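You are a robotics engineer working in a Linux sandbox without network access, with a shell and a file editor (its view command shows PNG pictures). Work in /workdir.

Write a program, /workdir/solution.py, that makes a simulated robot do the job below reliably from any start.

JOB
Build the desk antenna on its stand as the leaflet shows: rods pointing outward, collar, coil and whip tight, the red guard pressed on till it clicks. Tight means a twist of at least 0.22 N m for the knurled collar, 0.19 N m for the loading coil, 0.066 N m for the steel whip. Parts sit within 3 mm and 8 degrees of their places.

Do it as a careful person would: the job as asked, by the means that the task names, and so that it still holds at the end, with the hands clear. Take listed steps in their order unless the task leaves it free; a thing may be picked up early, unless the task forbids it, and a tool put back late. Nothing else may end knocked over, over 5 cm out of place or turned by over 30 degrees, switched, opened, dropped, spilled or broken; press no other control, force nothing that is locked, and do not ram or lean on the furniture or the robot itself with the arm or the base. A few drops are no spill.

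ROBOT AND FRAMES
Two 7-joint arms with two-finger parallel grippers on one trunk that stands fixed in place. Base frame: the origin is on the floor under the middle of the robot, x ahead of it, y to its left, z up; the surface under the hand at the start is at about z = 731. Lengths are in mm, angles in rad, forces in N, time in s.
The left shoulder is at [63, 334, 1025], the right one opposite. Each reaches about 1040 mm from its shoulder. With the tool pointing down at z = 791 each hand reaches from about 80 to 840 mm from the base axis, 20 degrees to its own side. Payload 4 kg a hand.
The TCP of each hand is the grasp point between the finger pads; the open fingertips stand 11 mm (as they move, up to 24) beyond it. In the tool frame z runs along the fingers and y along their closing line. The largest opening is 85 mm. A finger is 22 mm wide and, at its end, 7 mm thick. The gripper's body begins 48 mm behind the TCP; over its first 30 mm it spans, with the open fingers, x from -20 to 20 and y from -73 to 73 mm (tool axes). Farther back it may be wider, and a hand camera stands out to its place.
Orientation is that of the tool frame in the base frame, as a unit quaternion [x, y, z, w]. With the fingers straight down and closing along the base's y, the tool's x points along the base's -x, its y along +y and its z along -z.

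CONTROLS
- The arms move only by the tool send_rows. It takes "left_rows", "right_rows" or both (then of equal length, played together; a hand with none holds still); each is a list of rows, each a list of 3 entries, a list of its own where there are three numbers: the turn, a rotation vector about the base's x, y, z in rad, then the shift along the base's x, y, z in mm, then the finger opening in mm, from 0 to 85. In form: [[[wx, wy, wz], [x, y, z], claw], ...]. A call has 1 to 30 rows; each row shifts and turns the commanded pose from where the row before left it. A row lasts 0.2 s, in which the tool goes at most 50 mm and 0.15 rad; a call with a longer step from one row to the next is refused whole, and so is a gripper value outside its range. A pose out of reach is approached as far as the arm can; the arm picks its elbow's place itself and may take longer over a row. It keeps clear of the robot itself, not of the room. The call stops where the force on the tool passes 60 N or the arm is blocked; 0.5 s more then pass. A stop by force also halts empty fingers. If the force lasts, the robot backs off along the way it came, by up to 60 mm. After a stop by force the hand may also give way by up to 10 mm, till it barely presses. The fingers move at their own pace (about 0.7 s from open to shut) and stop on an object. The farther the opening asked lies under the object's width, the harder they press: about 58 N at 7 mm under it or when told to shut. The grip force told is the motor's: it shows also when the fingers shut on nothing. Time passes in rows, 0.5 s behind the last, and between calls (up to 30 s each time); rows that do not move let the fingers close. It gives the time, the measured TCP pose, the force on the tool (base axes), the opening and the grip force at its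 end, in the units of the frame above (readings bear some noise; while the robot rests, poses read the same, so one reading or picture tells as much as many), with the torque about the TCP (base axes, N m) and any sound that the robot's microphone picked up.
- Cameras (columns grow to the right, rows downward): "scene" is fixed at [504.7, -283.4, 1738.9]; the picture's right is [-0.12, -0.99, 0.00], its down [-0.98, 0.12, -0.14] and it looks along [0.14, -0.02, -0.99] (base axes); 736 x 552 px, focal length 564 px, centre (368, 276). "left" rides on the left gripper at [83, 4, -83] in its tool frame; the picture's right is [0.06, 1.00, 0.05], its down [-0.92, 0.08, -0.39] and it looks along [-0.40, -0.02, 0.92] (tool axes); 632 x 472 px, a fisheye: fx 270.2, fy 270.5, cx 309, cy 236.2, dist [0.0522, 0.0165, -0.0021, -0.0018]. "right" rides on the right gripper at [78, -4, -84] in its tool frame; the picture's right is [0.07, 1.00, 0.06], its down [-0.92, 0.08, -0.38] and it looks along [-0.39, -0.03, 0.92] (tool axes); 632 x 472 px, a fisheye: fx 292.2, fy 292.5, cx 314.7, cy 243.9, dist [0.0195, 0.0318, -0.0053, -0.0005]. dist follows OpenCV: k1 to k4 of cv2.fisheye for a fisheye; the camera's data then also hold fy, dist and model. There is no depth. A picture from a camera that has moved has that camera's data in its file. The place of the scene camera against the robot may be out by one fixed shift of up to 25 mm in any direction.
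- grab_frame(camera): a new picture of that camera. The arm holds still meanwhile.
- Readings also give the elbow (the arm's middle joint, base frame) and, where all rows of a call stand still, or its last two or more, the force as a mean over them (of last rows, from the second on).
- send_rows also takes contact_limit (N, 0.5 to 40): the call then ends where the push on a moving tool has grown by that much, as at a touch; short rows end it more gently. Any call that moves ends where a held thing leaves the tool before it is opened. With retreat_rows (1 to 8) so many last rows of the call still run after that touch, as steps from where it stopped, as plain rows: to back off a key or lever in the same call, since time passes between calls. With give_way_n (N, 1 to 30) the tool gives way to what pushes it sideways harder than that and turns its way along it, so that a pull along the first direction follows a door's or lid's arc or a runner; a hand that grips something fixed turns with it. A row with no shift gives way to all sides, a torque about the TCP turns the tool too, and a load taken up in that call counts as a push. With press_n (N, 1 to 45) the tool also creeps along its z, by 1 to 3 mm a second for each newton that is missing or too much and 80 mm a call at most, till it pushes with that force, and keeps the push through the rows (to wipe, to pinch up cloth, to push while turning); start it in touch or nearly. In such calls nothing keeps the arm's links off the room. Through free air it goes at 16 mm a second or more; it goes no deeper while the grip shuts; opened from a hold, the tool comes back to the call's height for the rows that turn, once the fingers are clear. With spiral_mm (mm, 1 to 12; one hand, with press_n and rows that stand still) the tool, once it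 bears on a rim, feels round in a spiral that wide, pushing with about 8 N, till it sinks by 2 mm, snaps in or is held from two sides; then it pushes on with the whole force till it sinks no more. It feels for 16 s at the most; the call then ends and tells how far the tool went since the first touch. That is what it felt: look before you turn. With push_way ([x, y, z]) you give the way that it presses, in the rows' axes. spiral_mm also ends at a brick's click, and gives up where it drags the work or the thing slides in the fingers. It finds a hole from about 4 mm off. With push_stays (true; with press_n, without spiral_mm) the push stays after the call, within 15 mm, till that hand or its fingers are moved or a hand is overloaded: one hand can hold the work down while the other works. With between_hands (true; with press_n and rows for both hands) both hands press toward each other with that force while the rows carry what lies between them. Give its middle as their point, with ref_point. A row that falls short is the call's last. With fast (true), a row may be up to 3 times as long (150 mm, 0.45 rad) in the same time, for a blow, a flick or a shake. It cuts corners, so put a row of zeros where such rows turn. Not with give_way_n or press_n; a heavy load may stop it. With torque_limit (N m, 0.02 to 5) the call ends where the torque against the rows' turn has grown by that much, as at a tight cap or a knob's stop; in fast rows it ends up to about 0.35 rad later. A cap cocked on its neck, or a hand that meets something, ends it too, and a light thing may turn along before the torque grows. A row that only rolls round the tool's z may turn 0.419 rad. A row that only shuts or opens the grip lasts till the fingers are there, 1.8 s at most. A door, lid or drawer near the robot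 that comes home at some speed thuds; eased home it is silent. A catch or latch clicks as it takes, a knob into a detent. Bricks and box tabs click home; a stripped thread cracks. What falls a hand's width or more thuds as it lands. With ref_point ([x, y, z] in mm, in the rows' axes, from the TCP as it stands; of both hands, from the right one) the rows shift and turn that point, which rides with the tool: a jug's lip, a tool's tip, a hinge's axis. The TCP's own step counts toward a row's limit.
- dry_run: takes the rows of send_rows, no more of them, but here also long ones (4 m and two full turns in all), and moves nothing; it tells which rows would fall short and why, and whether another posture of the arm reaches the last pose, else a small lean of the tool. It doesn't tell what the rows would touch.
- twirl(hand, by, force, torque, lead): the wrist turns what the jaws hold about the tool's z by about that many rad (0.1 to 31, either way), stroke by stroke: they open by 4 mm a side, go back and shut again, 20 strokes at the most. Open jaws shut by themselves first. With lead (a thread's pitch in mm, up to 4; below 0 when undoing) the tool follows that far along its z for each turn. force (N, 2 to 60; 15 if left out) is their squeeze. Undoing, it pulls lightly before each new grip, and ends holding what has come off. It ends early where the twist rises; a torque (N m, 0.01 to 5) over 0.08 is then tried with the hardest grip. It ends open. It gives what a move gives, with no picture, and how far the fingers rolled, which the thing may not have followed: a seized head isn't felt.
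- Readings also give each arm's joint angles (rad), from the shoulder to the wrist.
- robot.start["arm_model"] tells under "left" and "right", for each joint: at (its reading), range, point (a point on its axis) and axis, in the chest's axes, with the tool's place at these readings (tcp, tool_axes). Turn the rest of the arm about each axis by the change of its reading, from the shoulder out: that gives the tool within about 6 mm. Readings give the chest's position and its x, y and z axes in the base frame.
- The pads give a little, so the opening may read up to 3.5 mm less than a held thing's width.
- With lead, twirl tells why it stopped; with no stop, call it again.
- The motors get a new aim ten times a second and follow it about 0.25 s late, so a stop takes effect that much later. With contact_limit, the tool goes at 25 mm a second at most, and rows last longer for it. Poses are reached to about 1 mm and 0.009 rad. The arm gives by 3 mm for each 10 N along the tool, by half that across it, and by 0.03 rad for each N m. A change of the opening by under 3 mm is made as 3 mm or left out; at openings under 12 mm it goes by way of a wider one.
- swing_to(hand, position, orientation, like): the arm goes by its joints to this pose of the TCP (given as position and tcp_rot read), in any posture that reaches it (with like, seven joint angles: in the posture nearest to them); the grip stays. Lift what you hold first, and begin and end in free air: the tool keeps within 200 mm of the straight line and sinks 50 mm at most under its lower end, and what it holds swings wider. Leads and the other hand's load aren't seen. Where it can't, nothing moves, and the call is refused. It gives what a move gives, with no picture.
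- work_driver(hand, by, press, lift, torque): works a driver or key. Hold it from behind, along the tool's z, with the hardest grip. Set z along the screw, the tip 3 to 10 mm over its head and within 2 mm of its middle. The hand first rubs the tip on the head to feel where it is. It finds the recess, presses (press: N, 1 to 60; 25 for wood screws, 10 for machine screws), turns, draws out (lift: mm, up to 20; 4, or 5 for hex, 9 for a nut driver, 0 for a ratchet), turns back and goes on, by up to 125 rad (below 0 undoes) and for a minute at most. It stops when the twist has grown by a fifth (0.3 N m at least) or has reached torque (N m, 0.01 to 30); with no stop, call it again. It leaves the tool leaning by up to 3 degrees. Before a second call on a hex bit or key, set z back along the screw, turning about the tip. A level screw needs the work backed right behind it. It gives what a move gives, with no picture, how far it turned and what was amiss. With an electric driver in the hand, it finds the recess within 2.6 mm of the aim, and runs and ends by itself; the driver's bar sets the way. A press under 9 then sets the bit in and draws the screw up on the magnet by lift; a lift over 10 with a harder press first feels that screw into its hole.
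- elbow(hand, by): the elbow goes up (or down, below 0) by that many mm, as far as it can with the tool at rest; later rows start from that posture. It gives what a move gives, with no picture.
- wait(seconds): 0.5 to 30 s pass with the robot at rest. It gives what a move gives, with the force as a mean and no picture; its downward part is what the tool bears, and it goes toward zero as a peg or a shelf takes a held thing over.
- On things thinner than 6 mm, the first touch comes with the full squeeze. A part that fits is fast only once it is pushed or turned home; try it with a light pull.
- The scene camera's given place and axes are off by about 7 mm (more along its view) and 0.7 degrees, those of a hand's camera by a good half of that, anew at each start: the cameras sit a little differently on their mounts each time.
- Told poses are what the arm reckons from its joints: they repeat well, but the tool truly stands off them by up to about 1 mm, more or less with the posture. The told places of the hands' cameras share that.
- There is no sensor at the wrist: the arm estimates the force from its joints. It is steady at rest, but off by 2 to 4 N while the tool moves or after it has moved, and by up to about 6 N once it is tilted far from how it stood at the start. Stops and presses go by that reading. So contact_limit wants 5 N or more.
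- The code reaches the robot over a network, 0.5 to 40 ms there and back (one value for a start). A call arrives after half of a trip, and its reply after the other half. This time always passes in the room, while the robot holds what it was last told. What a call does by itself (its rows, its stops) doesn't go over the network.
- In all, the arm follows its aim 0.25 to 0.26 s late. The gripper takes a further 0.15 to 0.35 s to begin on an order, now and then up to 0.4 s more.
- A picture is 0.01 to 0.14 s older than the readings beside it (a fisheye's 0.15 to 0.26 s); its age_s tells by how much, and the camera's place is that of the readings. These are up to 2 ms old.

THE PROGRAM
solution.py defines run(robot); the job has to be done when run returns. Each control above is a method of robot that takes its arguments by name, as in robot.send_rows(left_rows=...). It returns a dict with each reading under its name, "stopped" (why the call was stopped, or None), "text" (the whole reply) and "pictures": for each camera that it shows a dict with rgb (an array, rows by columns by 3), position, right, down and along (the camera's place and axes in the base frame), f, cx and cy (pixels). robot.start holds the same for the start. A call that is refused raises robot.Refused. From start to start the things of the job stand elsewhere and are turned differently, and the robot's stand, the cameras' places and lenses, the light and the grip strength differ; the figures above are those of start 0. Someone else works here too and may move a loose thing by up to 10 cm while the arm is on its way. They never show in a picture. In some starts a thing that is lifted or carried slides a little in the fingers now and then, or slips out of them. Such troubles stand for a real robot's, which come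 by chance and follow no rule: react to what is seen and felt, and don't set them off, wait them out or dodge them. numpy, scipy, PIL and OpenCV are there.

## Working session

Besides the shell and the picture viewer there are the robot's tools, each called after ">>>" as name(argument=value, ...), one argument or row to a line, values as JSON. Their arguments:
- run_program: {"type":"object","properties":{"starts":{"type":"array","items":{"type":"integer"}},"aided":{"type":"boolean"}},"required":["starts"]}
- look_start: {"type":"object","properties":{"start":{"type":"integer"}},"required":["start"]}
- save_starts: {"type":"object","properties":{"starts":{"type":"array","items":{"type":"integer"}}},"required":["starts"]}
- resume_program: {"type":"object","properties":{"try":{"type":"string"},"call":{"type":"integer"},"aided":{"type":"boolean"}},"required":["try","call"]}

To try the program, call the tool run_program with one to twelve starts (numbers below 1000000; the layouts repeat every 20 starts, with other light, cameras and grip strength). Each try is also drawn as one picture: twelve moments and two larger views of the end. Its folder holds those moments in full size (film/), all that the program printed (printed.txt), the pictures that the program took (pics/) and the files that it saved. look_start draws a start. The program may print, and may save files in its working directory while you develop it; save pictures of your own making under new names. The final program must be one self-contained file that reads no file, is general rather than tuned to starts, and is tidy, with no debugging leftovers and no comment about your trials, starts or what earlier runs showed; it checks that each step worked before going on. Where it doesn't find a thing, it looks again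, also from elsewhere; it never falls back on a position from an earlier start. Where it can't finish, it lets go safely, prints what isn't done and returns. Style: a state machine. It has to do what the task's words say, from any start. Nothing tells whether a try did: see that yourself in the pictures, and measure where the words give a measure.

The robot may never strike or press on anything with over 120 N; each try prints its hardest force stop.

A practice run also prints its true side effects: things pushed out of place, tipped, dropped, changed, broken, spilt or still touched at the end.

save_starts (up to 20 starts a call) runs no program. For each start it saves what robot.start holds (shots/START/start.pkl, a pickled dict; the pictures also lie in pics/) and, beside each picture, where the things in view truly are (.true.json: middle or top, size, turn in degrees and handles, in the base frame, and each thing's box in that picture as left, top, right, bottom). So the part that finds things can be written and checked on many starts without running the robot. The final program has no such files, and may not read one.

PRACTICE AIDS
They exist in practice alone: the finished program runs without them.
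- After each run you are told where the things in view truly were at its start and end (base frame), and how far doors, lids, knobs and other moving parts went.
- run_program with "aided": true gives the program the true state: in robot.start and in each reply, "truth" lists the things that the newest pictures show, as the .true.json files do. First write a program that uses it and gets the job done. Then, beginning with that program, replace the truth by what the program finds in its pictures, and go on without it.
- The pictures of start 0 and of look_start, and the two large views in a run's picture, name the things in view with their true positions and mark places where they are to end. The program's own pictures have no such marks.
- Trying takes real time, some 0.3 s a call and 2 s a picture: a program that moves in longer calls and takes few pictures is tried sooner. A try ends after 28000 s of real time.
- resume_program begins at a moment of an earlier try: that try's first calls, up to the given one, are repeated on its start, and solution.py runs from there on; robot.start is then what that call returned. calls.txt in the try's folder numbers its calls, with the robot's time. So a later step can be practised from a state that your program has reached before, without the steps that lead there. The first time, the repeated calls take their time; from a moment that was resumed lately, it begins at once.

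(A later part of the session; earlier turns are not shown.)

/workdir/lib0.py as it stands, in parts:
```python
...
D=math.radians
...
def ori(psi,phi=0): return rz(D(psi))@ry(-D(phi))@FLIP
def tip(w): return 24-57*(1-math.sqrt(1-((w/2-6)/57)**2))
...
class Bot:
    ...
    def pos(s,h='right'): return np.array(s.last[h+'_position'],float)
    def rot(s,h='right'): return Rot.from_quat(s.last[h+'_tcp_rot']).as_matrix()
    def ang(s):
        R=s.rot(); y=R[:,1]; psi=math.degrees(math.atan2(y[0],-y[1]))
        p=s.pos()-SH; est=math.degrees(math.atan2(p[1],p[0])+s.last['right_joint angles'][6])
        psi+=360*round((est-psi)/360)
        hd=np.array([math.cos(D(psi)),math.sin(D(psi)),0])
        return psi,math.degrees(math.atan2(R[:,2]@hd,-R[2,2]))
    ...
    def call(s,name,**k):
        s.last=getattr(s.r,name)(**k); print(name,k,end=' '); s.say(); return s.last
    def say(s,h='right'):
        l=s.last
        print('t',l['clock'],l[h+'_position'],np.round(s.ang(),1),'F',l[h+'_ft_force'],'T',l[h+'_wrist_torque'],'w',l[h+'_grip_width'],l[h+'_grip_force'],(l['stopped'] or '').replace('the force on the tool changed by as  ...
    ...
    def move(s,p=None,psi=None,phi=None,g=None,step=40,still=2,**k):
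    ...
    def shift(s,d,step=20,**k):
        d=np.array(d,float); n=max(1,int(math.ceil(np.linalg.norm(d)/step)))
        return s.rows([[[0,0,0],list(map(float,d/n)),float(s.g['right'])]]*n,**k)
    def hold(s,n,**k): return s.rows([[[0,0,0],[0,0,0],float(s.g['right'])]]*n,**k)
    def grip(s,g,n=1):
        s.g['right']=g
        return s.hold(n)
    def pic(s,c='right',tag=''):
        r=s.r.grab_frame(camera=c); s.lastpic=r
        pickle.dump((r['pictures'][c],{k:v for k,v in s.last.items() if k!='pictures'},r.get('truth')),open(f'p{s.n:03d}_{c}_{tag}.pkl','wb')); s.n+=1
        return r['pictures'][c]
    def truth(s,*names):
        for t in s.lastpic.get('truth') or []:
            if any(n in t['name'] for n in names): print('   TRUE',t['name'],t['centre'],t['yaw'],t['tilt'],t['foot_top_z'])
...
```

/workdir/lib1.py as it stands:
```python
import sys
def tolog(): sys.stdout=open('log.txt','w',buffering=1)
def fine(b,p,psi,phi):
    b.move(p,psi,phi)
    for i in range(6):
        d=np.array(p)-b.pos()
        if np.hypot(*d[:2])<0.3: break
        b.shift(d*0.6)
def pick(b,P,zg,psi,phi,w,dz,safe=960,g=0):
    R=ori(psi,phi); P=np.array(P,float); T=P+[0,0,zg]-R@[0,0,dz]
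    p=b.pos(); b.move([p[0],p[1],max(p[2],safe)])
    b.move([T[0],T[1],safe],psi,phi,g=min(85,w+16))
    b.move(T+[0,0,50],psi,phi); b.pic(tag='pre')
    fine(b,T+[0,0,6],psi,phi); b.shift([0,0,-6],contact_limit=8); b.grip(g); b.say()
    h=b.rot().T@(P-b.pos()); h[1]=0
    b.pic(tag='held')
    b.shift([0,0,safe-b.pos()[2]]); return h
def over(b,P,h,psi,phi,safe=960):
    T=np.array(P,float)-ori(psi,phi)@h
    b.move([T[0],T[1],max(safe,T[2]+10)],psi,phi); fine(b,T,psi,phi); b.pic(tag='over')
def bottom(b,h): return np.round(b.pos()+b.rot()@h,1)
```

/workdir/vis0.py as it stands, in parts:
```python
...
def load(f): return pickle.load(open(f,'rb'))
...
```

View /workdir/v/a.png

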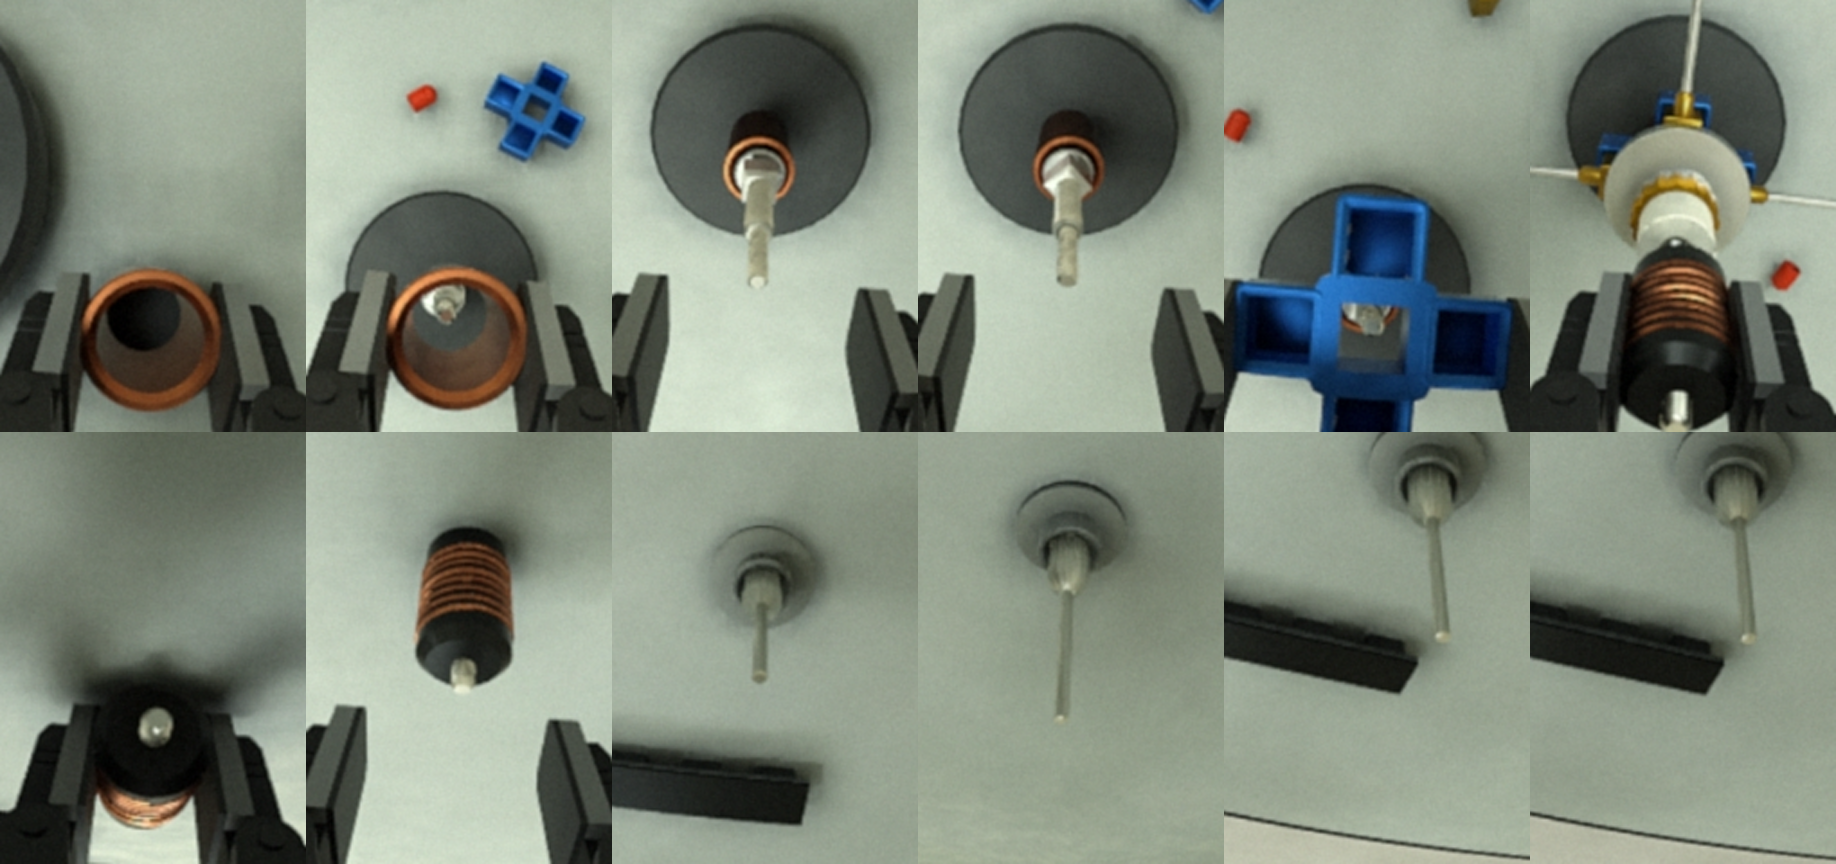

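```bash
cd /workdir; python3 - <<'E'
from vis0 import *
for f in sorted(glob.glob('runs/007_start10/p*.pkl'))[14:]:
    p,l,t=load(f); print(l['clock'],l['right_joint angles'],l['right_elbow'],[v for k,v in l.items() if 'reach' in k or 'stopp' in k])
E
cat lib0.py lib1.py > solution.py; cat >> solution.py <<'E'
def run(robot):
    tolog(); b=Bot(robot); b.v=False
    def turn(a,n=1,still=2,**k):
        b.last=robot.send_rows(right_rows=[[[0,0,-a/n],[0,0,-1.5*a/n/6.283],b.g['right']]]*n+[[[0,0,0],[0,0,0],b.g['right']]]*still,**k); l=b.last
        print(round(b.ang()[0],1),l['right_wrist_torque'][2],l['right_grip_force'],l['stopped'] or '',[(k,v) for k,v in l.items() if 'sound' in k or 'heard' in k] or '',end=' | ')
    def tr():
        b.pic(); print('\n',[(x['name'][:4],x['yaw']) for x in b.lastpic['truth'] if x['name'][:4] in('knur','ante')])
    b.grip(0); tr()
    for i in range(12): turn(-0.04)
    tr(); turn(-1.0,5); turn(0.8,4); tr()
    for j in range(6):
        for i in range(8): turn(0.04)
        tr()
    b.grip(44); tr(); b.say()
    for g in (31,30,29.5,29,28.5,28,27,26,25,23):
        b.grip(44); b.grip(g); print(g,b.last['right_grip_width'],b.last['right_grip_force'],b.last['clock'])
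    b.grip(0)
    for i in range(4): b.shift([-1,0,0]); b.say()
    b.shift([-10,0,0],contact_limit=15); b.pic(); b.truth('stand')
E
```

```text
652.8 [0.248, 0.384, 0.508, 1.826, -0.218, 0.993, -2.464] [216.9, -297.0, 1414.0] [None]
717.2 [0.756, 0.785, 1.506, 1.854, -0.82, 1.326, -3.063] [288.1, -131.0, 1318.1] [None]
741.5 [0.539, 0.475, 0.949, 1.847, -0.447, 1.047, -1.539] [233.0, -235.8, 1396.9] ['the twist at the wrist rose to the torque asked for']
742.9 [0.602, 0.368, 1.011, 1.693, -0.328, 1.258, -1.648] [194.3, -247.9, 1415.0] [None]
750.0 [-0.394, 0.908, 0.375, 1.002, -0.314, 1.286, 0.723] [365.0, -462.9, 1282.0] [None]
755.0 [-0.14, 0.792, 0.276, 1.354, 0.283, 0.89, 1.731] [357.0, -377.9, 1319.2] [None]
758.8 [-0.377, 1.328, 0.428, 0.099, -0.138, 2.056, 0.719] [438.1, -486.1, 1123.0] [None, 'row 1 (row 1: joint 6 at its end (1 is at the shoulder); short by 4.0 mm and 0.122 rad)']
760.3 [-0.377, 1.33, 0.428, 0.099, -0.138, 2.054, 0.719] [438.1, -486.1, 1123.0] [None, 'row 1 (row 1: joint 6 at its end (1 is at the shoulder); short by 24.0 mm and 0.122 rad)']
```

>>> resume_program(
  try="006_start10",
  call=243,
  aided=true,
)

```text
start 10: the program ran to its end; ended at 596 s after 101 calls; force stops 0; side effects: ant nut is still touched; ant radial3 does not stay where it was left; picture: runs/008_start10/film.png
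truly, at the start (base frame, mm): antenna stand middle [464.0, -380.0, 817.0], turned 147.0 degrees; copper sleeve middle [428.0, -472.0, 763.0], turned -37.0 degrees; cross hub middle [581.0, -433.0, 746.0], turned -23.0 degrees; radial rod middle [683.0, -310.0, 750.0], turned -109.0 degrees; radial rod middle [628.0, -548.0, 750.0], turned -20.0 degrees; radial rod middle [711.0, -425.0, 750.0], turned 136.0 degrees; radial rod middle [515.0, -725.0, 750.0], turned -167.0 degrees; clamp disc middle [440.0, -37.0, 744.0], turned 148.0 degrees; insulator middle [501.0, -211.0, 746.0], turned -37.0 degrees; knurled collar middle [543.0, -195.0, 744.0], turned 121.0 degrees; loading coil middle [687.0, -196.0, 750.0], turned -54.0 degrees; steel whip middle [601.0, -654.0, 789.0], turned -133.0 degrees; tip guard middle [586.0, -360.0, 744.0], turned 124.0 degrees; training pack middle [624.0, 5.0, 783.0], turned -54.0 degrees; radial holder middle [483.0, -607.0, 746.0], turned -91.0 degrees; power supply middle [482.0, 181.0, 754.0], turned -148.0 degrees
truly, at the end (base frame, mm): antenna stand middle [461.0, -380.0, 819.0], turned 109.0 degrees; copper sleeve middle [463.0, -381.0, 787.0], turned -82.0 degrees; cross hub middle [461.0, -380.0, 823.0], turned -74.0 degrees; radial rod middle [396.0, -397.0, 829.0], turned -166.0 degrees; radial rod middle [477.0, -444.0, 832.0], turned -76.0 degrees; radial rod middle [444.0, -316.0, 831.0], turned 104.0 degrees; radial rod middle [525.0, -364.0, 834.0], turned 14.0 degrees; clamp disc middle [461.0, -380.0, 851.0], turned 103.0 degrees; insulator middle [501.0, -211.0, 746.0], turned -37.0 degrees; knurled collar middle [460.0, -380.0, 865.0], turned -151.0 degrees; loading coil middle [687.0, -196.0, 750.0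], turned -54.0 degrees; steel whip middle [601.0, -654.0, 789.0], turned -133.0 degrees; tip guard middle [586.0, -360.0, 744.0], turned 124.0 degrees; radial holder middle [483.0, -607.0, 746.0], turned -91.0 degrees; whip holder middle [601.0, -654.0, 746.0], turned -103.0 degrees; power supply middle [482.0, 181.0, 754.0], turned -148.0 degrees
```

```bash
cd /workdir; R=$(ls -d runs/* | tail -1); cat $R/log.txt | cut -c1-630
```

```text
 [('ante', 147.0), ('knur', -84.0)]
-125.6 -0.06 80.4   | -123.2 -0.05 80.5   | -121.1 0.06 80.7   | -118.7 -0.14 80.7   | -116.5 -0.02 80.8   | -114.1 0.04 80.7   | -111.7 -0.05 80.6   | -109.3 0.0 80.9   | -107.2 0.0 80.6   | -104.8 0.1 80.6   | -102.5 0.11 80.7   | -100.0 0.12 80.7   | 
 [('ante', 147.0), ('knur', -57.0)]
-42.5 0.08 81.0   | -88.5 0.14 80.7   | 
 [('ante', 147.0), ('knur', -45.0)]
-90.6 0.16 80.7   | -93.4 0.15 80.7   | -95.3 0.2 81.1   | -97.9 0.16 80.9   | -99.8 0.16 80.9   | -102.3 0.14 80.3   | -104.5 0.25 81.3   | -106.8 0.27 80.3   | 
 [('ante', 147.0), ('knur', -63.0)]
-108.8 0.15 80.5   | -111.3 0.14 81.1   | -113.6 0.19 81.3   | -115.7 0.21 80.8   | -117.9 0.27 81.2   | -120.2 0.38 80.3   | -122.5 0.39 80.3   | -125.0 0.32 81.0   | 
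 [('ante', 147.0), ('knur', -81.0)]
-127.1 0.36 80.6   | -129.4 0.41 80.6   | -131.3 0.47 80.6   | -133.6 0.6 80.5   | -135.8 0.7 80.7   | -138.1 0.62 80.9   | -140.4 0.67 80.9   | -142.4 0.76 80.4   | 
 [('ante', 147.0), ('knur', -98.0)]
-144.7 0.87 80.4   | -146.7 0.83 80.8   | -150.0 0.19 80.8   | -152.1 0.47 80.7   | -154.3 0.4 80.7   | -156.7 0.16 80.0   | -159.4 0.13 80.5   | -161.0 0.76 81.0   | 
 [('ante', 137.0), ('knur', -116.0)]
-162.9 0.81 80.7   | -166.2 0.06 80.7   | -168.3 0.1 80.7   | -170.5 0.61 81.0   | -172.4 0.56 80.9   | -175.0 0.68 81.4   | -177.2 0.6 80.8   | -179.4 0.83 80.6   | 
 [('ante', 124.0), ('knur', -133.0)]
-181.6 0.72 80.4   | -183.9 0.42 81.1   | -186.4 0.21 81.1   | -188.3 0.7 80.7   | -191.1 0.43 80.5   | -193.0 0.29 80.7   | -194.9 0.76 80.4   | -197.9 0.35 81.2   | 
 [('ante', 109.0), ('knur', -151.0)]

 [('ante', 109.0), ('knur', -151.0)]
t 567.2 [464.2, -379.6, 882.2] [-198.5   -0.1] F [0.5, 0.3, -0.5] T [0.07, 0.12, 0.12] w 43.7 0.0  
31 30.7 0.7 569.2
30 30.0 1.3 571.5
29.5 30.0 1.2 573.6
29 29.2 1.7 575.9
28.5 29.2 4.5 578.2
28 29.2 7.0 580.5
27 29.2 14.2 582.8
26 29.2 15.4 585.3
25 28.9 23.1 588.3
23 28.9 39.0 590.8
t 592.7 [463.8, -381.0, 882.5] [-198.4   -0.2] F [0.2, -2.7, -0.5] T [0.17, 0.42, 0.14] w 28.9 78.3  
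t 593.4 [463.7, -381.0, 882.5] [-198.4   -0.3] F [3.4, -3.0, -0.9] T [0.09, 0.16, 0.27] w 28.9 78.3  
t 594.2 [463.7, -381.0, 882.5] [-198.4   -0.3] F [5.3, -2.1, -0.9] T [0.18, 0.1, 0.17] w 28.9 78.5  
t 594.9 [463.7, -381.0, 882.5] [-198.4   -0.5] F [5.5, -2.1, -1.0] T [0.2, 0.07, 0.19] w 28.9 78.4  
t 595.9 [458.1, -380.0, 884.6] [-198.3   -2.1] F [13.1, -0.8, -1.4] T [0.14, -0.54, 0.02] w 28.9 78.0  
   TRUE antenna stand [461.0, -380.0, 819.0] 109.0 2 [736.0, 902.0]
```

```bash
cd /workdir
cat >> lib1.py <<'E'
def brief(b):
    l=b.last; print(l['clock'],'psi',round(b.ang()[0],1),'q7',l['right_joint angles'][6],l['right_position'],'F',l['right_ft_force'],'Tz',l['right_wrist_torque'][2],'w',l['right_grip_width'],l['right_grip_force'],(l['stopped'] or '')[:90],[(k,v) for k,v in l.items() if 'sound' in k or 'heard' in k or 'reach' in k] or '')
def turn(b,a,pitch,rate=0.41,**k):
    n=int(math.ceil(abs(a)/rate)); z=b.rot()[:,2]
    rows=[[list(map(float,z*a/n)),[0,0,-pitch*a/n/6.283],float(b.g['right'])]]*n
    for i in range(0,n,30):
        b.last=b.r.send_rows(right_rows=rows[i:i+30],**k)
        if b.last['stopped']: break
def yaws(b):
    b.pic(); print('   ',[(x['name'][:4],x['yaw'],x['tilt'],x['foot_top_z'][0]) for x in b.lastpic['truth'] if x['name'][:4] in('knur','ante','load','stee','tip ')])
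def stroke(b,w,g,pitch,rate,lim):
    b.grip(w+7); turn(b,b.last['right_joint angles'][6]-2.6,0); b.grip(g); turn(b,5.2,pitch,rate,torque_limit=lim); brief(b)
E
cat lib0.py lib1.py > solution.py; cat >> solution.py <<'E'
def run(robot):
    tolog(); b=Bot(robot); b.v=False; t0=time.time()
    Z=737; S=np.array([464.3,-380,Z*1.])
    b.grip(0); turn(b,0.6,1.5,0.02,torque_limit=0.45); brief(b); b.grip(40); yaws(b)
    b.shift([0,0,80])
    print('INS',time.time()-t0)
    h=pick(b,[501,-211,Z],3,0,0,24,tip(24),safe=940)
    over(b,S+[0,0,165],h,0,0,940)
    b.shift([0,0,-40],contact_limit=8); print(bottom(b,h)-S)
    if bottom(b,h)[2]-Z>150:
        b.hold(3,press_n=10,spiral_mm=3); print(bottom(b,h)-S)
    b.grip(36); b.shift([0,0,50])
    print('COIL',time.time()-t0)
    u=np.array([math.cos(D(-54)),math.sin(D(-54)),0])
    C=np.array([687,-196,750.])
    R=ori(-54,-35); T=C-R@[0,0,17]
    b.move([T[0],T[1],940],-54,-35,g=44); fine(b,T,-54,-35); b.grip(0)
    h=b.rot().T@(C-u*25.3-b.pos()); h[1]=0
    b.shift([0,0,60])
    P=np.array([600,-180,Z])
    over(b,P+[0,0,8],h,-10,55,830); b.shift([0,0,-14],contact_limit=6); print(bottom(b,h)-P)
    b.grip(44); b.shift([0,0,60])
    h=pick(b,P+[-.3,.5,0],12,0,0,26,tip(26),safe=830); b.shift([0,0,130])
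    over(b,S+[0,0,165],h,140,0)
    b.shift([0,0,-20],contact_limit=8); print(bottom(b,h)-S)
    b.hold(4,press_n=10); print(bottom(b,h)-S)
    turn(b,5,1.0,torque_limit=0.12); brief(b); yaws(b)
    for i in range(9):
        stroke(b,26,23,1.0,0.41 if i<4 else 0.2,0.08); yaws(b)
        if b.last['stopped']: break
    print(time.time()-t0)
    b.grip(0)
    for j in range(4):
        for i in range(2): turn(b,0.04,1); brief(b)
        yaws(b)
        if b.last['right_wrist_torque'][2]>0.55: break
    b.grip(36); yaws(b)
    b.shift([0,0,80])
E
```

```text
(no output)
```

>>> resume_program(
  try="006_start10",
  call=243,
  aided=true,
)

```text
start 10: the program ran to its end; ended at 613 s after 103 calls; force stops 0; side effects: none; picture: runs/009_start10/film.png
truly, at the start (base frame, mm): antenna stand middle [464.0, -380.0, 817.0], turned 147.0 degrees; copper sleeve middle [428.0, -472.0, 763.0], turned -37.0 degrees; cross hub middle [581.0, -433.0, 746.0], turned -23.0 degrees; radial rod middle [683.0, -310.0, 750.0], turned -109.0 degrees; radial rod middle [628.0, -548.0, 750.0], turned -20.0 degrees; radial rod middle [711.0, -425.0, 750.0], turned 136.0 degrees; radial rod middle [515.0, -725.0, 750.0], turned -167.0 degrees; clamp disc middle [440.0, -37.0, 744.0], turned 148.0 degrees; insulator middle [501.0, -211.0, 746.0], turned -37.0 degrees; knurled collar middle [543.0, -195.0, 744.0], turned 121.0 degrees; loading coil middle [687.0, -196.0, 750.0], turned -54.0 degrees; steel whip middle [601.0, -654.0, 789.0], turned -133.0 degrees; tip guard middle [586.0, -360.0, 744.0], turned 124.0 degrees; training pack middle [624.0, 5.0, 783.0], turned -54.0 degrees; radial holder middle [483.0, -607.0, 746.0], turned -91.0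 degrees; power supply middle [482.0, 181.0, 754.0], turned -148.0 degrees
truly, at the end (base frame, mm): antenna stand middle [465.0, -380.0, 817.0], turned 147.0 degrees; copper sleeve middle [465.0, -380.0, 785.0], turned -45.0 degrees; cross hub middle [464.0, -380.0, 821.0], turned -33.0 degrees; radial rod middle [428.0, -436.0, 829.0], turned -123.0 degrees; radial rod middle [520.0, -416.0, 829.0], turned -33.0 degrees; radial rod middle [408.0, -344.0, 829.0], turned 147.0 degrees; radial rod middle [500.0, -324.0, 829.0], turned 57.0 degrees; clamp disc middle [465.0, -379.0, 849.0], turned 147.0 degrees; insulator middle [465.0, -380.0, 879.0], turned -38.0 degrees; knurled collar middle [465.0, -380.0, 863.0], turned -86.0 degrees; loading coil middle [465.0, -380.0, 916.0], turned 35.0 degrees; steel whip middle [601.0, -654.0, 789.0], turned -133.0 degrees; tip guard middle [586.0, -360.0, 744.0], turned 124.0 degrees; radial holder middle [483.0, -607.0, 746.0], turned -91.0 degrees; power supply middle [482.0, 181.0, 754.0], turned -148.0 degrees; cooling fan middle [601.0, 228.0, 757.0], turned -117.0 degrees
```

```bash
cd /workdir; R=$(ls -d runs/* | tail -1); cat $R/log.txt | cut -c1-330; tail -1 $R/calls.txt
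```

```text
494.2 psi -129.1 q7 -1.66 [464.2, -379.5, 882.4] F [0.3, 0.0, -0.1] Tz 0.07 w 28.9 80.5 stopped in row 3 (right hand): the torque grew by the amount asked; the commanded pose is  
    [('ante', 147.0, 0, 737.0), ('knur', -86.0, 0, 856.0), ('load', -54.0, 90, 737.0), ('stee', -133.0, 0, 743.0), ('tip ', 124.0, 90, 737.0)]
INS 8.557412385940552
t 510.9 [501.0, -211.1, 763.4] [-0.   0.3] F [-0.1, 0.2, 0.3] T [0.14, 0.0, 0.21] w 39.6 0.0  
t 512.5 [501.0, -211.0, 763.6] [-0.   0.3] F [-0.2, 0.4, 0.7] T [0.12, -0.03, 0.21] w 23.7 80.9  
t 524.9 [464.3, -380.1, 896.4] [ 0.1 -0.1] F [-0.7, 0.7, 0.8] T [0.03, -0.02, 0.13] w 23.7 81.0 stopped in row 2 (right hand): CONTACT 
[ -0.2   0.  132.8]
COIL 34.05681824684143
t 551.0 [586.8, -177.7, 771.7] [-10.   55.2] F [2.4, -0.9, -1.1] T [0.15, -0.09, 0.16] w 25.5 80.5 stopped in row 1 (right hand): CONTACT 
[ 0.5 -0.3 -0.5]
t 560.5 [600.4, -179.4, 772.8] [-0.  -0.1] F [-0.3, 1.4, 1.0] T [-0.03, 0.08, 0.3] w 44.0 0.1  
t 561.9 [600.1, -179.6, 772.4] [-0.  -0.1] F [-0.6, 1.4, 1.4] T [0.01, 0.04, 0.27] w 25.2 80.4  
t 576.8 [463.2, -379.6, 929.7] [140.4   0. ] F [0.7, 1.0, -1.1] T [0.03, 0.09, 0.13] w 25.2 80.6 stopped in row 1 (right hand): CONTACT 
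[ -0.7   0.4 157.3]
t 578.2 [463.1, -379.7, 927.2] [140.4   0.1] F [-4.6, 0.4, 10.7] T [-0.16, 0.42, 0.09] w 25.2 80.9  
[ -1.    0.  154.8]
584.6 psi -146.0 q7 -1.456 [464.2, -379.7, 926.3] F [-3.9, 1.8, 10.0] Tz 0.12 w 25.2 79.9  
    [('ante', 147.0, 0, 737.0), ('knur', -86.0, 0, 856.0), ('load', 24.0, 0, 891.0), ('stee', -133.0, 0, 743.0), ('tip ', 124.0, 90, 737.0)]
595.3 psi -212.3 q7 -2.548 [463.6, -378.7, 922.0] F [-4.7, -0.2, 0.3] Tz 0.05 w 25.5 17.3  
    [('ante', 147.0, 0, 737.0), ('knur', -86.0, 0, 856.0), ('load', 86.0, 0, 890.0), ('stee', -133.0, 0, 743.0), ('tip ', 124.0, 90, 737.0)]
603.5 psi 50.6 q7 0.323 [464.6, -379.3, 920.9] F [1.0, 0.5, 1.4] Tz 0.0 w 25.5 16.3 stopped in row 3 (right hand): the torque grew by the amount asked; the commanded pose is  
    [('ante', 147.0, 0, 737.0), ('knur', -86.0, 0, 856.0), ('load', 53.0, 0, 890.0), ('stee', -133.0, 0, 743.0), ('tip ', 124.0, 90, 737.0)]
119.7541880607605
605.5 psi 48.7 q7 0.295 [464.6, -379.3, 920.9] F [0.9, -0.5, 0.5] Tz 0.07 w 25.5 74.8  
606.2 psi 46.4 q7 0.265 [464.6, -379.4, 920.9] F [1.0, -0.4, 0.4] Tz 0.1 w 25.5 74.8  
    [('ante', 147.0, 0, 737.0), ('knur', -86.0, 0, 856.0), ('load', 49.0, 0, 890.0), ('stee', -133.0, 0, 743.0), ('tip ', 124.0, 90, 737.0)]
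607.0 psi 44.0 q7 0.232 [464.7, -379.4, 920.9] F [0.7, -0.5, -0.2] Tz 0.14 w 25.5 74.7  
607.7 psi 41.8 q7 0.201 [464.7, -379.4, 920.9] F [0.0, 0.3, -0.2] Tz 0.18 w 25.5 75.4  
    [('ante', 147.0, 0, 737.0), ('knur', -86.0, 0, 856.0), ('load', 44.0, 0, 890.0), ('stee', -133.0, 0, 743.0), ('tip ', 124.0, 90, 737.0)]
608.5 psi 39.5 q7 0.168 [464.7, -379.5, 920.9] F [-0.2, -0.5, 0.5] Tz 0.18 w 25.5 74.7  
609.3 psi 37.3 q7 0.138 [464.7, -379.5, 920.9] F [-0.5, 0.1, -1.1] Tz 0.14 w 25.5 74.3  
    [('ante', 147.0, 0, 737.0), ('knur', -86.0, 0, 856.0), ('load', 40.0, 0, 890.0), ('stee', -133.0, 0, 743.0), ('tip ', 124.0, 90, 737.0)]
610.1 psi 35.0 q7 0.105 [464.8, -379.5, 920.9] F [-0.3, 0.6, -1.8] Tz 0.13 w 25.5 74.8  
610.8 psi 32.7 q7 0.073 [464.8, -379.6, 920.9] F [-0.6, 0.6, -1.5] Tz 0.14 w 25.5 75.2  
    [('ante', 147.0, 0, 737.0), ('knur', -86.0, 0, 856.0), ('load', 35.0, 0, 890.0), ('stee', -133.0, 0, 743.0), ('tip ', 124.0, 90, 737.0)]
    [('ante', 147.0, 0, 737.0), ('knur', -86.0, 0, 856.0), ('load', 35.0, 0, 890.0), ('stee', -133.0, 0, 743.0), ('tip ', 124.0, 90, 737.0)]
346 613.4 s send_rows
```

```bash
cd /workdir; cat lib0.py lib1.py > solution.py; cat >> solution.py <<'E'
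def tq(b,n):
    v=[b.last['right_wrist_torque'][2]]
    for i in range(n-1):
        b.last=b.r.wait(seconds=0.5); v.append(b.last['right_wrist_torque'][2])
    print('   tq',round(b.ang()[0],1),v,round(np.mean(v),3),[(k,v) for k,v in b.last.items() if 'sound' in k or 'heard' in k] or ''); return np.mean(v)
def run(robot):
    tolog(); b=Bot(robot); b.v=False; t0=time.time()
    Z=737; S=np.array([464.3,-380,Z*1.])
    t=tq(b,5); b.grip(0); tq(b,3)
    for i in range(8):
        turn(b,0.05,1.5)
        if tq(b,2)-t>0.45: break
    b.grip(40); tq(b,4); yaws(b)
    b.shift([0,0,80])
    print('INS',time.time()-t0)
    h=pick(b,[501,-211,Z],3,0,0,24,tip(24),safe=940)
    over(b,S+[0,0,165],h,0,0,940)
    b.shift([0,0,-40],contact_limit=8); print(bottom(b,h)-S)
    if bottom(b,h)[2]-Z>150:
        b.hold(3,press_n=10,spiral_mm=3); print(bottom(b,h)-S)
    b.grip(36); b.shift([0,0,50])
    print('COIL',time.time()-t0)
    u=np.array([math.cos(D(-54)),math.sin(D(-54)),0])
    C=np.array([687,-196,750.])
    R=ori(-54,-35); T=C-R@[0,0,17]
    b.move([T[0],T[1],940],-54,-35,g=44); fine(b,T,-54,-35); b.grip(0)
    h=b.rot().T@(C-u*25.3-b.pos()); h[1]=0
    b.shift([0,0,60])
    P=np.array([600,-180,Z])
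    over(b,P+[0,0,8],h,-10,55,830); b.shift([0,0,-14],contact_limit=6); print(bottom(b,h)-P)
    b.grip(44); b.shift([0,0,60])
    h=pick(b,P+[-.3,.5,0],12,0,0,26,tip(26),safe=830); b.shift([0,0,130])
    over(b,S+[0,0,165],h,140,0)
    b.shift([0,0,-20],contact_limit=8); print(bottom(b,h)-S)
    b.hold(4,press_n=6); print(bottom(b,h)-S)
    turn(b,5,1.0,torque_limit=0.2); brief(b); yaws(b)
    for i in range(9):
        stroke(b,26,23,1.0,0.41 if i<2 else 0.2,0.18); yaws(b)
        if b.last['stopped']: break
    print(time.time()-t0)
    b.grip(33); t=tq(b,4); b.grip(0)
    for j in range(10):
        turn(b,0.06,1); v=tq(b,2)
        yaws(b)
        if v-t>0.45: break
    b.grip(36); yaws(b)
    b.shift([0,0,80])
    print('WHIP',time.time()-t0)
    h=pick(b,[601,-654,743],34,0,0,5,24,safe=1000); b.shift([0,0,20])
    over(b,S+[0,0,207],h,140,0,1020)
    b.shift([0,0,-16],contact_limit=6); print(bottom(b,h)-S); yaws(b)
    if bottom(b,h)[2]-Z>200:
        b.hold(3,press_n=8,spiral_mm=3); print(bottom(b,h)-S)
    b.hold(4,press_n=5); print(bottom(b,h)-S); yaws(b)
    turn(b,5,0.8,torque_limit=0.2); brief(b); yaws(b)
    for i in range(3):
        r=b.call('twirl',hand='right',by=31,force=20,torque=0.1,lead=0.8); yaws(b)
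        if r['stopped']: break
    print(time.time()-t0)
    t=tq(b,6); turn(b,b.last['right_joint angles'][6]-1.5,0); tq(b,6); b.grip(0); tq(b,6)
    for j in range(10):
        turn(b,0.1,0.8); brief(b); v=tq(b,4)
        yaws(b)
    b.grip(20); b.shift([0,0,90])
    print('GUARD',time.time()-t0)
    u=np.array([math.cos(D(124)),math.sin(D(124)),0])
    C=np.array([586,-360,744.]); b.move([650,-360,1090],0,0); b.pic(); b.pic('scene')
E
```

```text
(no output)
```

>>> resume_program(
  try="006_start10",
  call=243,
  aided=true,
)

```text
start 10: the program ran to its end; ended at 724 s after 227 calls; force stops 0; side effects: none; picture: runs/010_start10/film.png
truly, at the start (base frame, mm): antenna stand middle [464.0, -380.0, 817.0], turned 147.0 degrees; copper sleeve middle [428.0, -472.0, 763.0], turned -37.0 degrees; cross hub middle [581.0, -433.0, 746.0], turned -23.0 degrees; radial rod middle [683.0, -310.0, 750.0], turned -109.0 degrees; radial rod middle [628.0, -548.0, 750.0], turned -20.0 degrees; radial rod middle [711.0, -425.0, 750.0], turned 136.0 degrees; radial rod middle [515.0, -725.0, 750.0], turned -167.0 degrees; clamp disc middle [440.0, -37.0, 744.0], turned 148.0 degrees; insulator middle [501.0, -211.0, 746.0], turned -37.0 degrees; knurled collar middle [543.0, -195.0, 744.0], turned 121.0 degrees; loading coil middle [687.0, -196.0, 750.0], turned -54.0 degrees; steel whip middle [601.0, -654.0, 789.0], turned -133.0 degrees; tip guard middle [586.0, -360.0, 744.0], turned 124.0 degrees; training pack middle [624.0, 5.0, 783.0], turned -54.0 degrees; radial holder middle [483.0, -607.0, 746.0], turned -91.0 degrees; power supply middle [482.0, 181.0, 754.0], turned -148.0 degrees
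truly, at the end (base frame, mm): antenna stand middle [464.0, -380.0, 817.0], turned 147.0 degrees; copper sleeve middle [465.0, -380.0, 785.0], turned -45.0 degrees; cross hub middle [464.0, -380.0, 821.0], turned -34.0 degrees; radial rod middle [426.0, -435.0, 829.0], turned -125.0 degrees; radial rod middle [519.0, -418.0, 829.0], turned -35.0 degrees; radial rod middle [409.0, -343.0, 829.0], turned 146.0 degrees; radial rod middle [501.0, -325.0, 829.0], turned 56.0 degrees; clamp disc middle [465.0, -379.0, 849.0], turned 146.0 degrees; insulator middle [465.0, -380.0, 879.0], turned -38.0 degrees; knurled collar middle [464.0, -380.0, 863.0], turned -95.0 degrees; loading coil middle [464.0, -380.0, 916.0], turned -111.0 degrees; steel whip middle [492.0, -434.0, 759.0], turned -14.0 degrees; tip guard middle [586.0, -360.0, 744.0], turned 124.0 degrees; leaflet middle [896.0, -379.0, 880.0], turned -94.0 degrees; power supply middle [482.0, 181.0, 754.0], turned -148.0 degrees; cooling fan middle [601.0, 228.0, 757.0], turned -117.0 degrees
```

```bash
cd /workdir; R=$(ls -d runs/* | tail -1); cat $R/log.txt | sed "s/('ante', 147.0, 0, 737.0), //; s/, ('tip .*//; s/, ('stee', -133.0, 0, 743.0)//" | cut -c1-300; tail -1 $R/calls.txt
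```

```text
   tq -127.7 [0.15, 0.16, 0.14, 0.13, 0.12] 0.14 
   tq -127.6 [0.1, 0.35, 0.24] 0.23 
   tq -129.9 [0.55, 0.28] 0.415 
   tq -133.0 [0.67, 0.38] 0.525 
   tq -135.8 [0.69, 0.49] 0.59 
   tq -138.4 [0.76, 0.61] 0.685 
   tq -138.9 [0.13, 0.14, 0.14, 0.13] 0.135 
    [('knur', -95.0, 0, 856.0), ('load', -54.0, 90, 737.0)
INS 31.464565753936768
t 521.8 [502.0, -210.5, 763.4] [-0.2 -0.2] F [1.5, 1.2, -0.4] T [-0.08, 0.11, 0.07] w 39.6 0.1  
t 523.2 [501.1, -211.0, 763.5] [ 0.2 -0.2] F [0.6, 1.1, 0.2] T [0.01, 0.0, 0.06] w 23.7 81.2  
t 535.8 [464.1, -380.0, 896.3] [ 0.2 -0.1] F [0.2, 0.0, 0.5] T [0.13, 0.14, 0.13] w 23.7 80.7 stopped in row 2 (right hand): CONTACT 
[ -0.2   0.2 132.8]
COIL 54.73105502128601
t 558.4 [586.6, -177.7, 771.8] [-10.1  55.1] F [3.2, -1.1, -0.6] T [0.16, 0.14, 0.17] w 25.5 81.2 stopped in row 1 (right hand): CONTACT 
[ 0.8 -0.2 -0.1]
t 570.7 [599.8, -179.5, 772.6] [-0.2 -0.3] F [0.6, 0.4, 0.3] T [0.09, 0.17, 0.26] w 43.7 0.1  
t 572.1 [599.7, -179.5, 772.8] [-0.2 -0.3] F [0.5, 0.5, 0.5] T [0.09, 0.15, 0.26] w 25.2 81.0  
t 587.0 [464.9, -379.6, 931.3] [140.1  -0. ] F [-0.6, 0.6, -0.2] T [0.08, -0.01, 0.17] w 25.2 80.8 stopped in row 1 (right hand): CONTACT 
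[  0.6   0.6 158.5]
t 588.3 [464.8, -379.8, 931.1] [140.1   0. ] F [-2.0, 0.4, 5.5] T [0.06, 0.02, 0.17] w 25.2 80.9  
[  0.4   0.4 158.3]
593.0 psi -146.4 q7 -1.522 [464.3, -379.7, 927.1] F [-3.2, 0.8, -1.3] Tz 0.12 w 25.2 80.5  
    [('knur', -95.0, 0, 856.0), ('load', 24.0, 0, 891.0)
602.5 psi -9.6 q7 -0.182 [464.5, -380.5, 927.1] F [0.4, 1.7, -1.8] Tz 0.17 w 25.5 16.3 stopped in row 5 (right hand): the torque grew by the amount asked; the commanded pose is  
    [('knur', -95.0, 0, 856.0), ('load', -77.0, 0, 891.0)
119.75235795974731
   tq -9.6 [0.2, 0.18, 0.19, 0.19] 0.19 
   tq -13.0 [0.16, 0.16] 0.16 
    [('knur', -95.0, 0, 856.0), ('load', -80.0, 0, 891.0)
   tq -16.7 [0.17, 0.16] 0.165 
    [('knur', -95.0, 0, 856.0), ('load', -84.0, 0, 891.0)
   tq -20.2 [0.22, 0.23] 0.225 
    [('knur', -95.0, 0, 856.0), ('load', -87.0, 0, 891.0)
   tq -23.4 [0.32, 0.31] 0.315 
    [('knur', -95.0, 0, 856.0), ('load', -90.0, 0, 891.0)
   tq -26.9 [0.24, 0.22] 0.23 
    [('knur', -95.0, 0, 856.0), ('load', -94.0, 0, 891.0)
   tq -30.4 [0.21, 0.22] 0.215 
    [('knur', -95.0, 0, 856.0), ('load', -97.0, 0, 891.0)
   tq -33.6 [0.16, 0.12] 0.14 
    [('knur', -95.0, 0, 856.0), ('load', -101.0, 0, 891.0)
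   tq -37.0 [0.16, 0.17] 0.165 
    [('knur', -95.0, 0, 856.0), ('load', -104.0, 0, 891.0)
   tq -40.4 [0.24, 0.22] 0.23 
    [('knur', -95.0, 0, 856.0), ('load', -107.0, 0, 891.0)
   tq -43.9 [0.16, 0.18] 0.17 
    [('knur', -95.0, 0, 856.0), ('load', -111.0, 0, 891.0)
    [('knur', -95.0, 0, 856.0), ('load', -111.0, 0, 891.0)
WHIP 170.14498853683472
t 641.4 [601.1, -653.4, 801.2] [ 0.  -0.1] F [-0.4, 1.1, -1.1] T [0.04, 0.0, 0.11] w 20.7 0.1  
t 643.0 [601.4, -653.5, 802.5] [0. 0.] F [-0.5, 0.4, 1.7] T [0.09, -0.01, 0.11] w 4.4 76.4  
t 649.5 [500.7, -454.4, 1020.3] [102.2  -0.5] F [-1.1, 0.5, -0.8] T [0.1, -0.2, 0.05] w 0.0 64.7 stopped in row 14 (right hand): the held thing left the tool; the commanded pose is now the measured one {'heard': 'thud'}
t 652.9 [464.0, -380.1, 987.8] [140.    0.2] F [0.7, 1.3, -0.1] T [-0.04, 0.09, 0.1] w 0.0 64.8  
[ -0.2  -0.3 191.3]
    [('knur', -95.0, 0, 856.0), ('load', -111.0, 0, 891.0), ('stee', -14.0, 70, 734.0)
t 654.3 [464.5, -380.0, 979.6] [140.    0.3] F [0.5, 1.3, -0.3] T [0.03, 0.08, 0.11] w 0.0 64.3  
[  0.3  -0.1 183.1]
    [('knur', -95.0, 0, 856.0), ('load', -111.0, 0, 891.0), ('stee', -14.0, 70, 734.0)
659.0 psi -146.8 q7 -1.56 [463.7, -380.1, 979.8] F [0.6, 0.3, -1.0] Tz 0.12 w 0.0 65.1  
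    [('knur', -95.0, 0, 856.0), ('load', -111.0, 0, 891.0), ('stee', -14.0, 70, 734.0)
twirl {'hand': 'right', 'by': 31, 'force': 20, 'torque': 0.1, 'lead': 0.8} t 661.1 [463.5, -380.0, 979.5] [-146.5   -0.1] F [0.8, 0.4, -0.7] T [0.12, 0.1, 0.15] w 0.0 64.8 the jaws are shut, and hold nothing {'fingers rolled': 0.0, 'strokes': 0}
    [('knur', -95.0, 0, 856.0), ('load', -111.0, 0, 891.0), ('stee', -14.0, 70, 734.0)
197.67169308662415
   tq -146.5 [0.15, 0.17, 0.18, 0.16, 0.15, 0.15] 0.16 
   tq 28.5 [0.18, 0.2, 0.19, 0.17, 0.19, 0.18] 0.185 
   tq 28.5 [0.17, 0.17, 0.17, 0.19, 0.15, 0.18] 0.172 
681.0 psi 23.1 q7 0.298 [463.5, -379.9, 979.0] F [1.4, 0.7, 0.7] Tz 0.02 w 0.0 64.4  
   tq 23.2 [0.02, 0.03, 0.02, 0.01] 0.02 
    [('knur', -95.0, 0, 856.0), ('load', -111.0, 0, 891.0), ('stee', -14.0, 70, 734.0)
684.9 psi 17.2 q7 0.202 [464.1, -379.1, 978.9] F [1.1, 0.4, -0.2] Tz 0.22 w 0.0 65.2  
   tq 17.2 [0.22, 0.22, 0.21, 0.24] 0.222 
    [('knur', -95.0, 0, 856.0), ('load', -111.0, 0, 891.0), ('stee', -14.0, 70, 734.0)
688.8 psi 11.5 q7 0.117 [464.1, -380.3, 979.7] F [1.1, 0.6, -1.2] Tz 0.02 w 0.0 65.0  
   tq 11.5 [0.02, 0.05, 0.06, 0.03] 0.04 
    [('knur', -95.0, 0, 856.0), ('load', -111.0, 0, 891.0), ('stee', -14.0, 70, 734.0)
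692.7 psi 5.8 q7 0.03 [464.1, -379.4, 979.1] F [0.5, 0.6, -0.1] Tz 0.12 w 0.0 65.0  
   tq 6.0 [0.12, 0.13, 0.11, 0.13] 0.122 
    [('knur', -95.0, 0, 856.0), ('load', -111.0, 0, 891.0), ('stee', -14.0, 70, 734.0)
696.6 psi 0.2 q7 -0.058 [463.8, -379.4, 979.0] F [0.8, 0.7, -0.5] Tz 0.11 w 0.0 64.5  
   tq 0.2 [0.11, 0.09, 0.09, 0.11] 0.1 
    [('knur', -95.0, 0, 856.0), ('load', -111.0, 0, 891.0), ('stee', -14.0, 70, 734.0)
700.6 psi -5.5 q7 -0.152 [463.7, -379.7, 979.2] F [-0.2, 1.1, -0.4] Tz 0.17 w 0.0 64.9  
   tq -5.5 [0.17, 0.15, 0.17, 0.16] 0.162 
    [('knur', -95.0, 0, 856.0), ('load', -111.0, 0, 891.0), ('stee', -14.0, 70, 734.0)
704.5 psi -11.3 q7 -0.241 [463.9, -380.3, 979.1] F [0.3, 0.4, 0.3] Tz 0.11 w 0.0 65.1  
   tq -11.3 [0.11, 0.12, 0.11, 0.14] 0.12 
    [('knur', -95.0, 0, 856.0), ('load', -111.0, 0, 891.0), ('stee', -14.0, 70, 734.0)
708.4 psi -17.4 q7 -0.333 [463.9, -380.1, 979.0] F [-0.6, 1.2, 1.0] Tz 0.14 w 0.0 64.8  
   tq -17.1 [0.14, 0.16, 0.16, 0.14] 0.15 
    [('knur', -95.0, 0, 856.0), ('load', -111.0, 0, 891.0), ('stee', -14.0, 70, 734.0)
712.3 psi -22.8 q7 -0.419 [464.0, -380.2, 978.9] F [-0.2, 0.8, 0.3] Tz 0.16 w 0.0 64.2  
   tq -22.7 [0.16, 0.17, 0.16, 0.16] 0.162 
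    [('knur', -95.0, 0, 856.0), ('load', -111.0, 0, 891.0), ('stee', -14.0, 70, 734.0)
716.2 psi -28.5 q7 -0.517 [464.5, -379.9, 979.0] F [1.3, 0.2, 1.1] Tz 0.13 w 0.0 64.6  
   tq -28.4 [0.13, 0.12, 0.15, 0.13] 0.132 
    [('knur', -95.0, 0, 856.0), ('load', -111.0, 0, 891.0), ('stee', -14.0, 70, 734.0)
GUARD 240.9255793094635
470 724.4 s grab_frame
```

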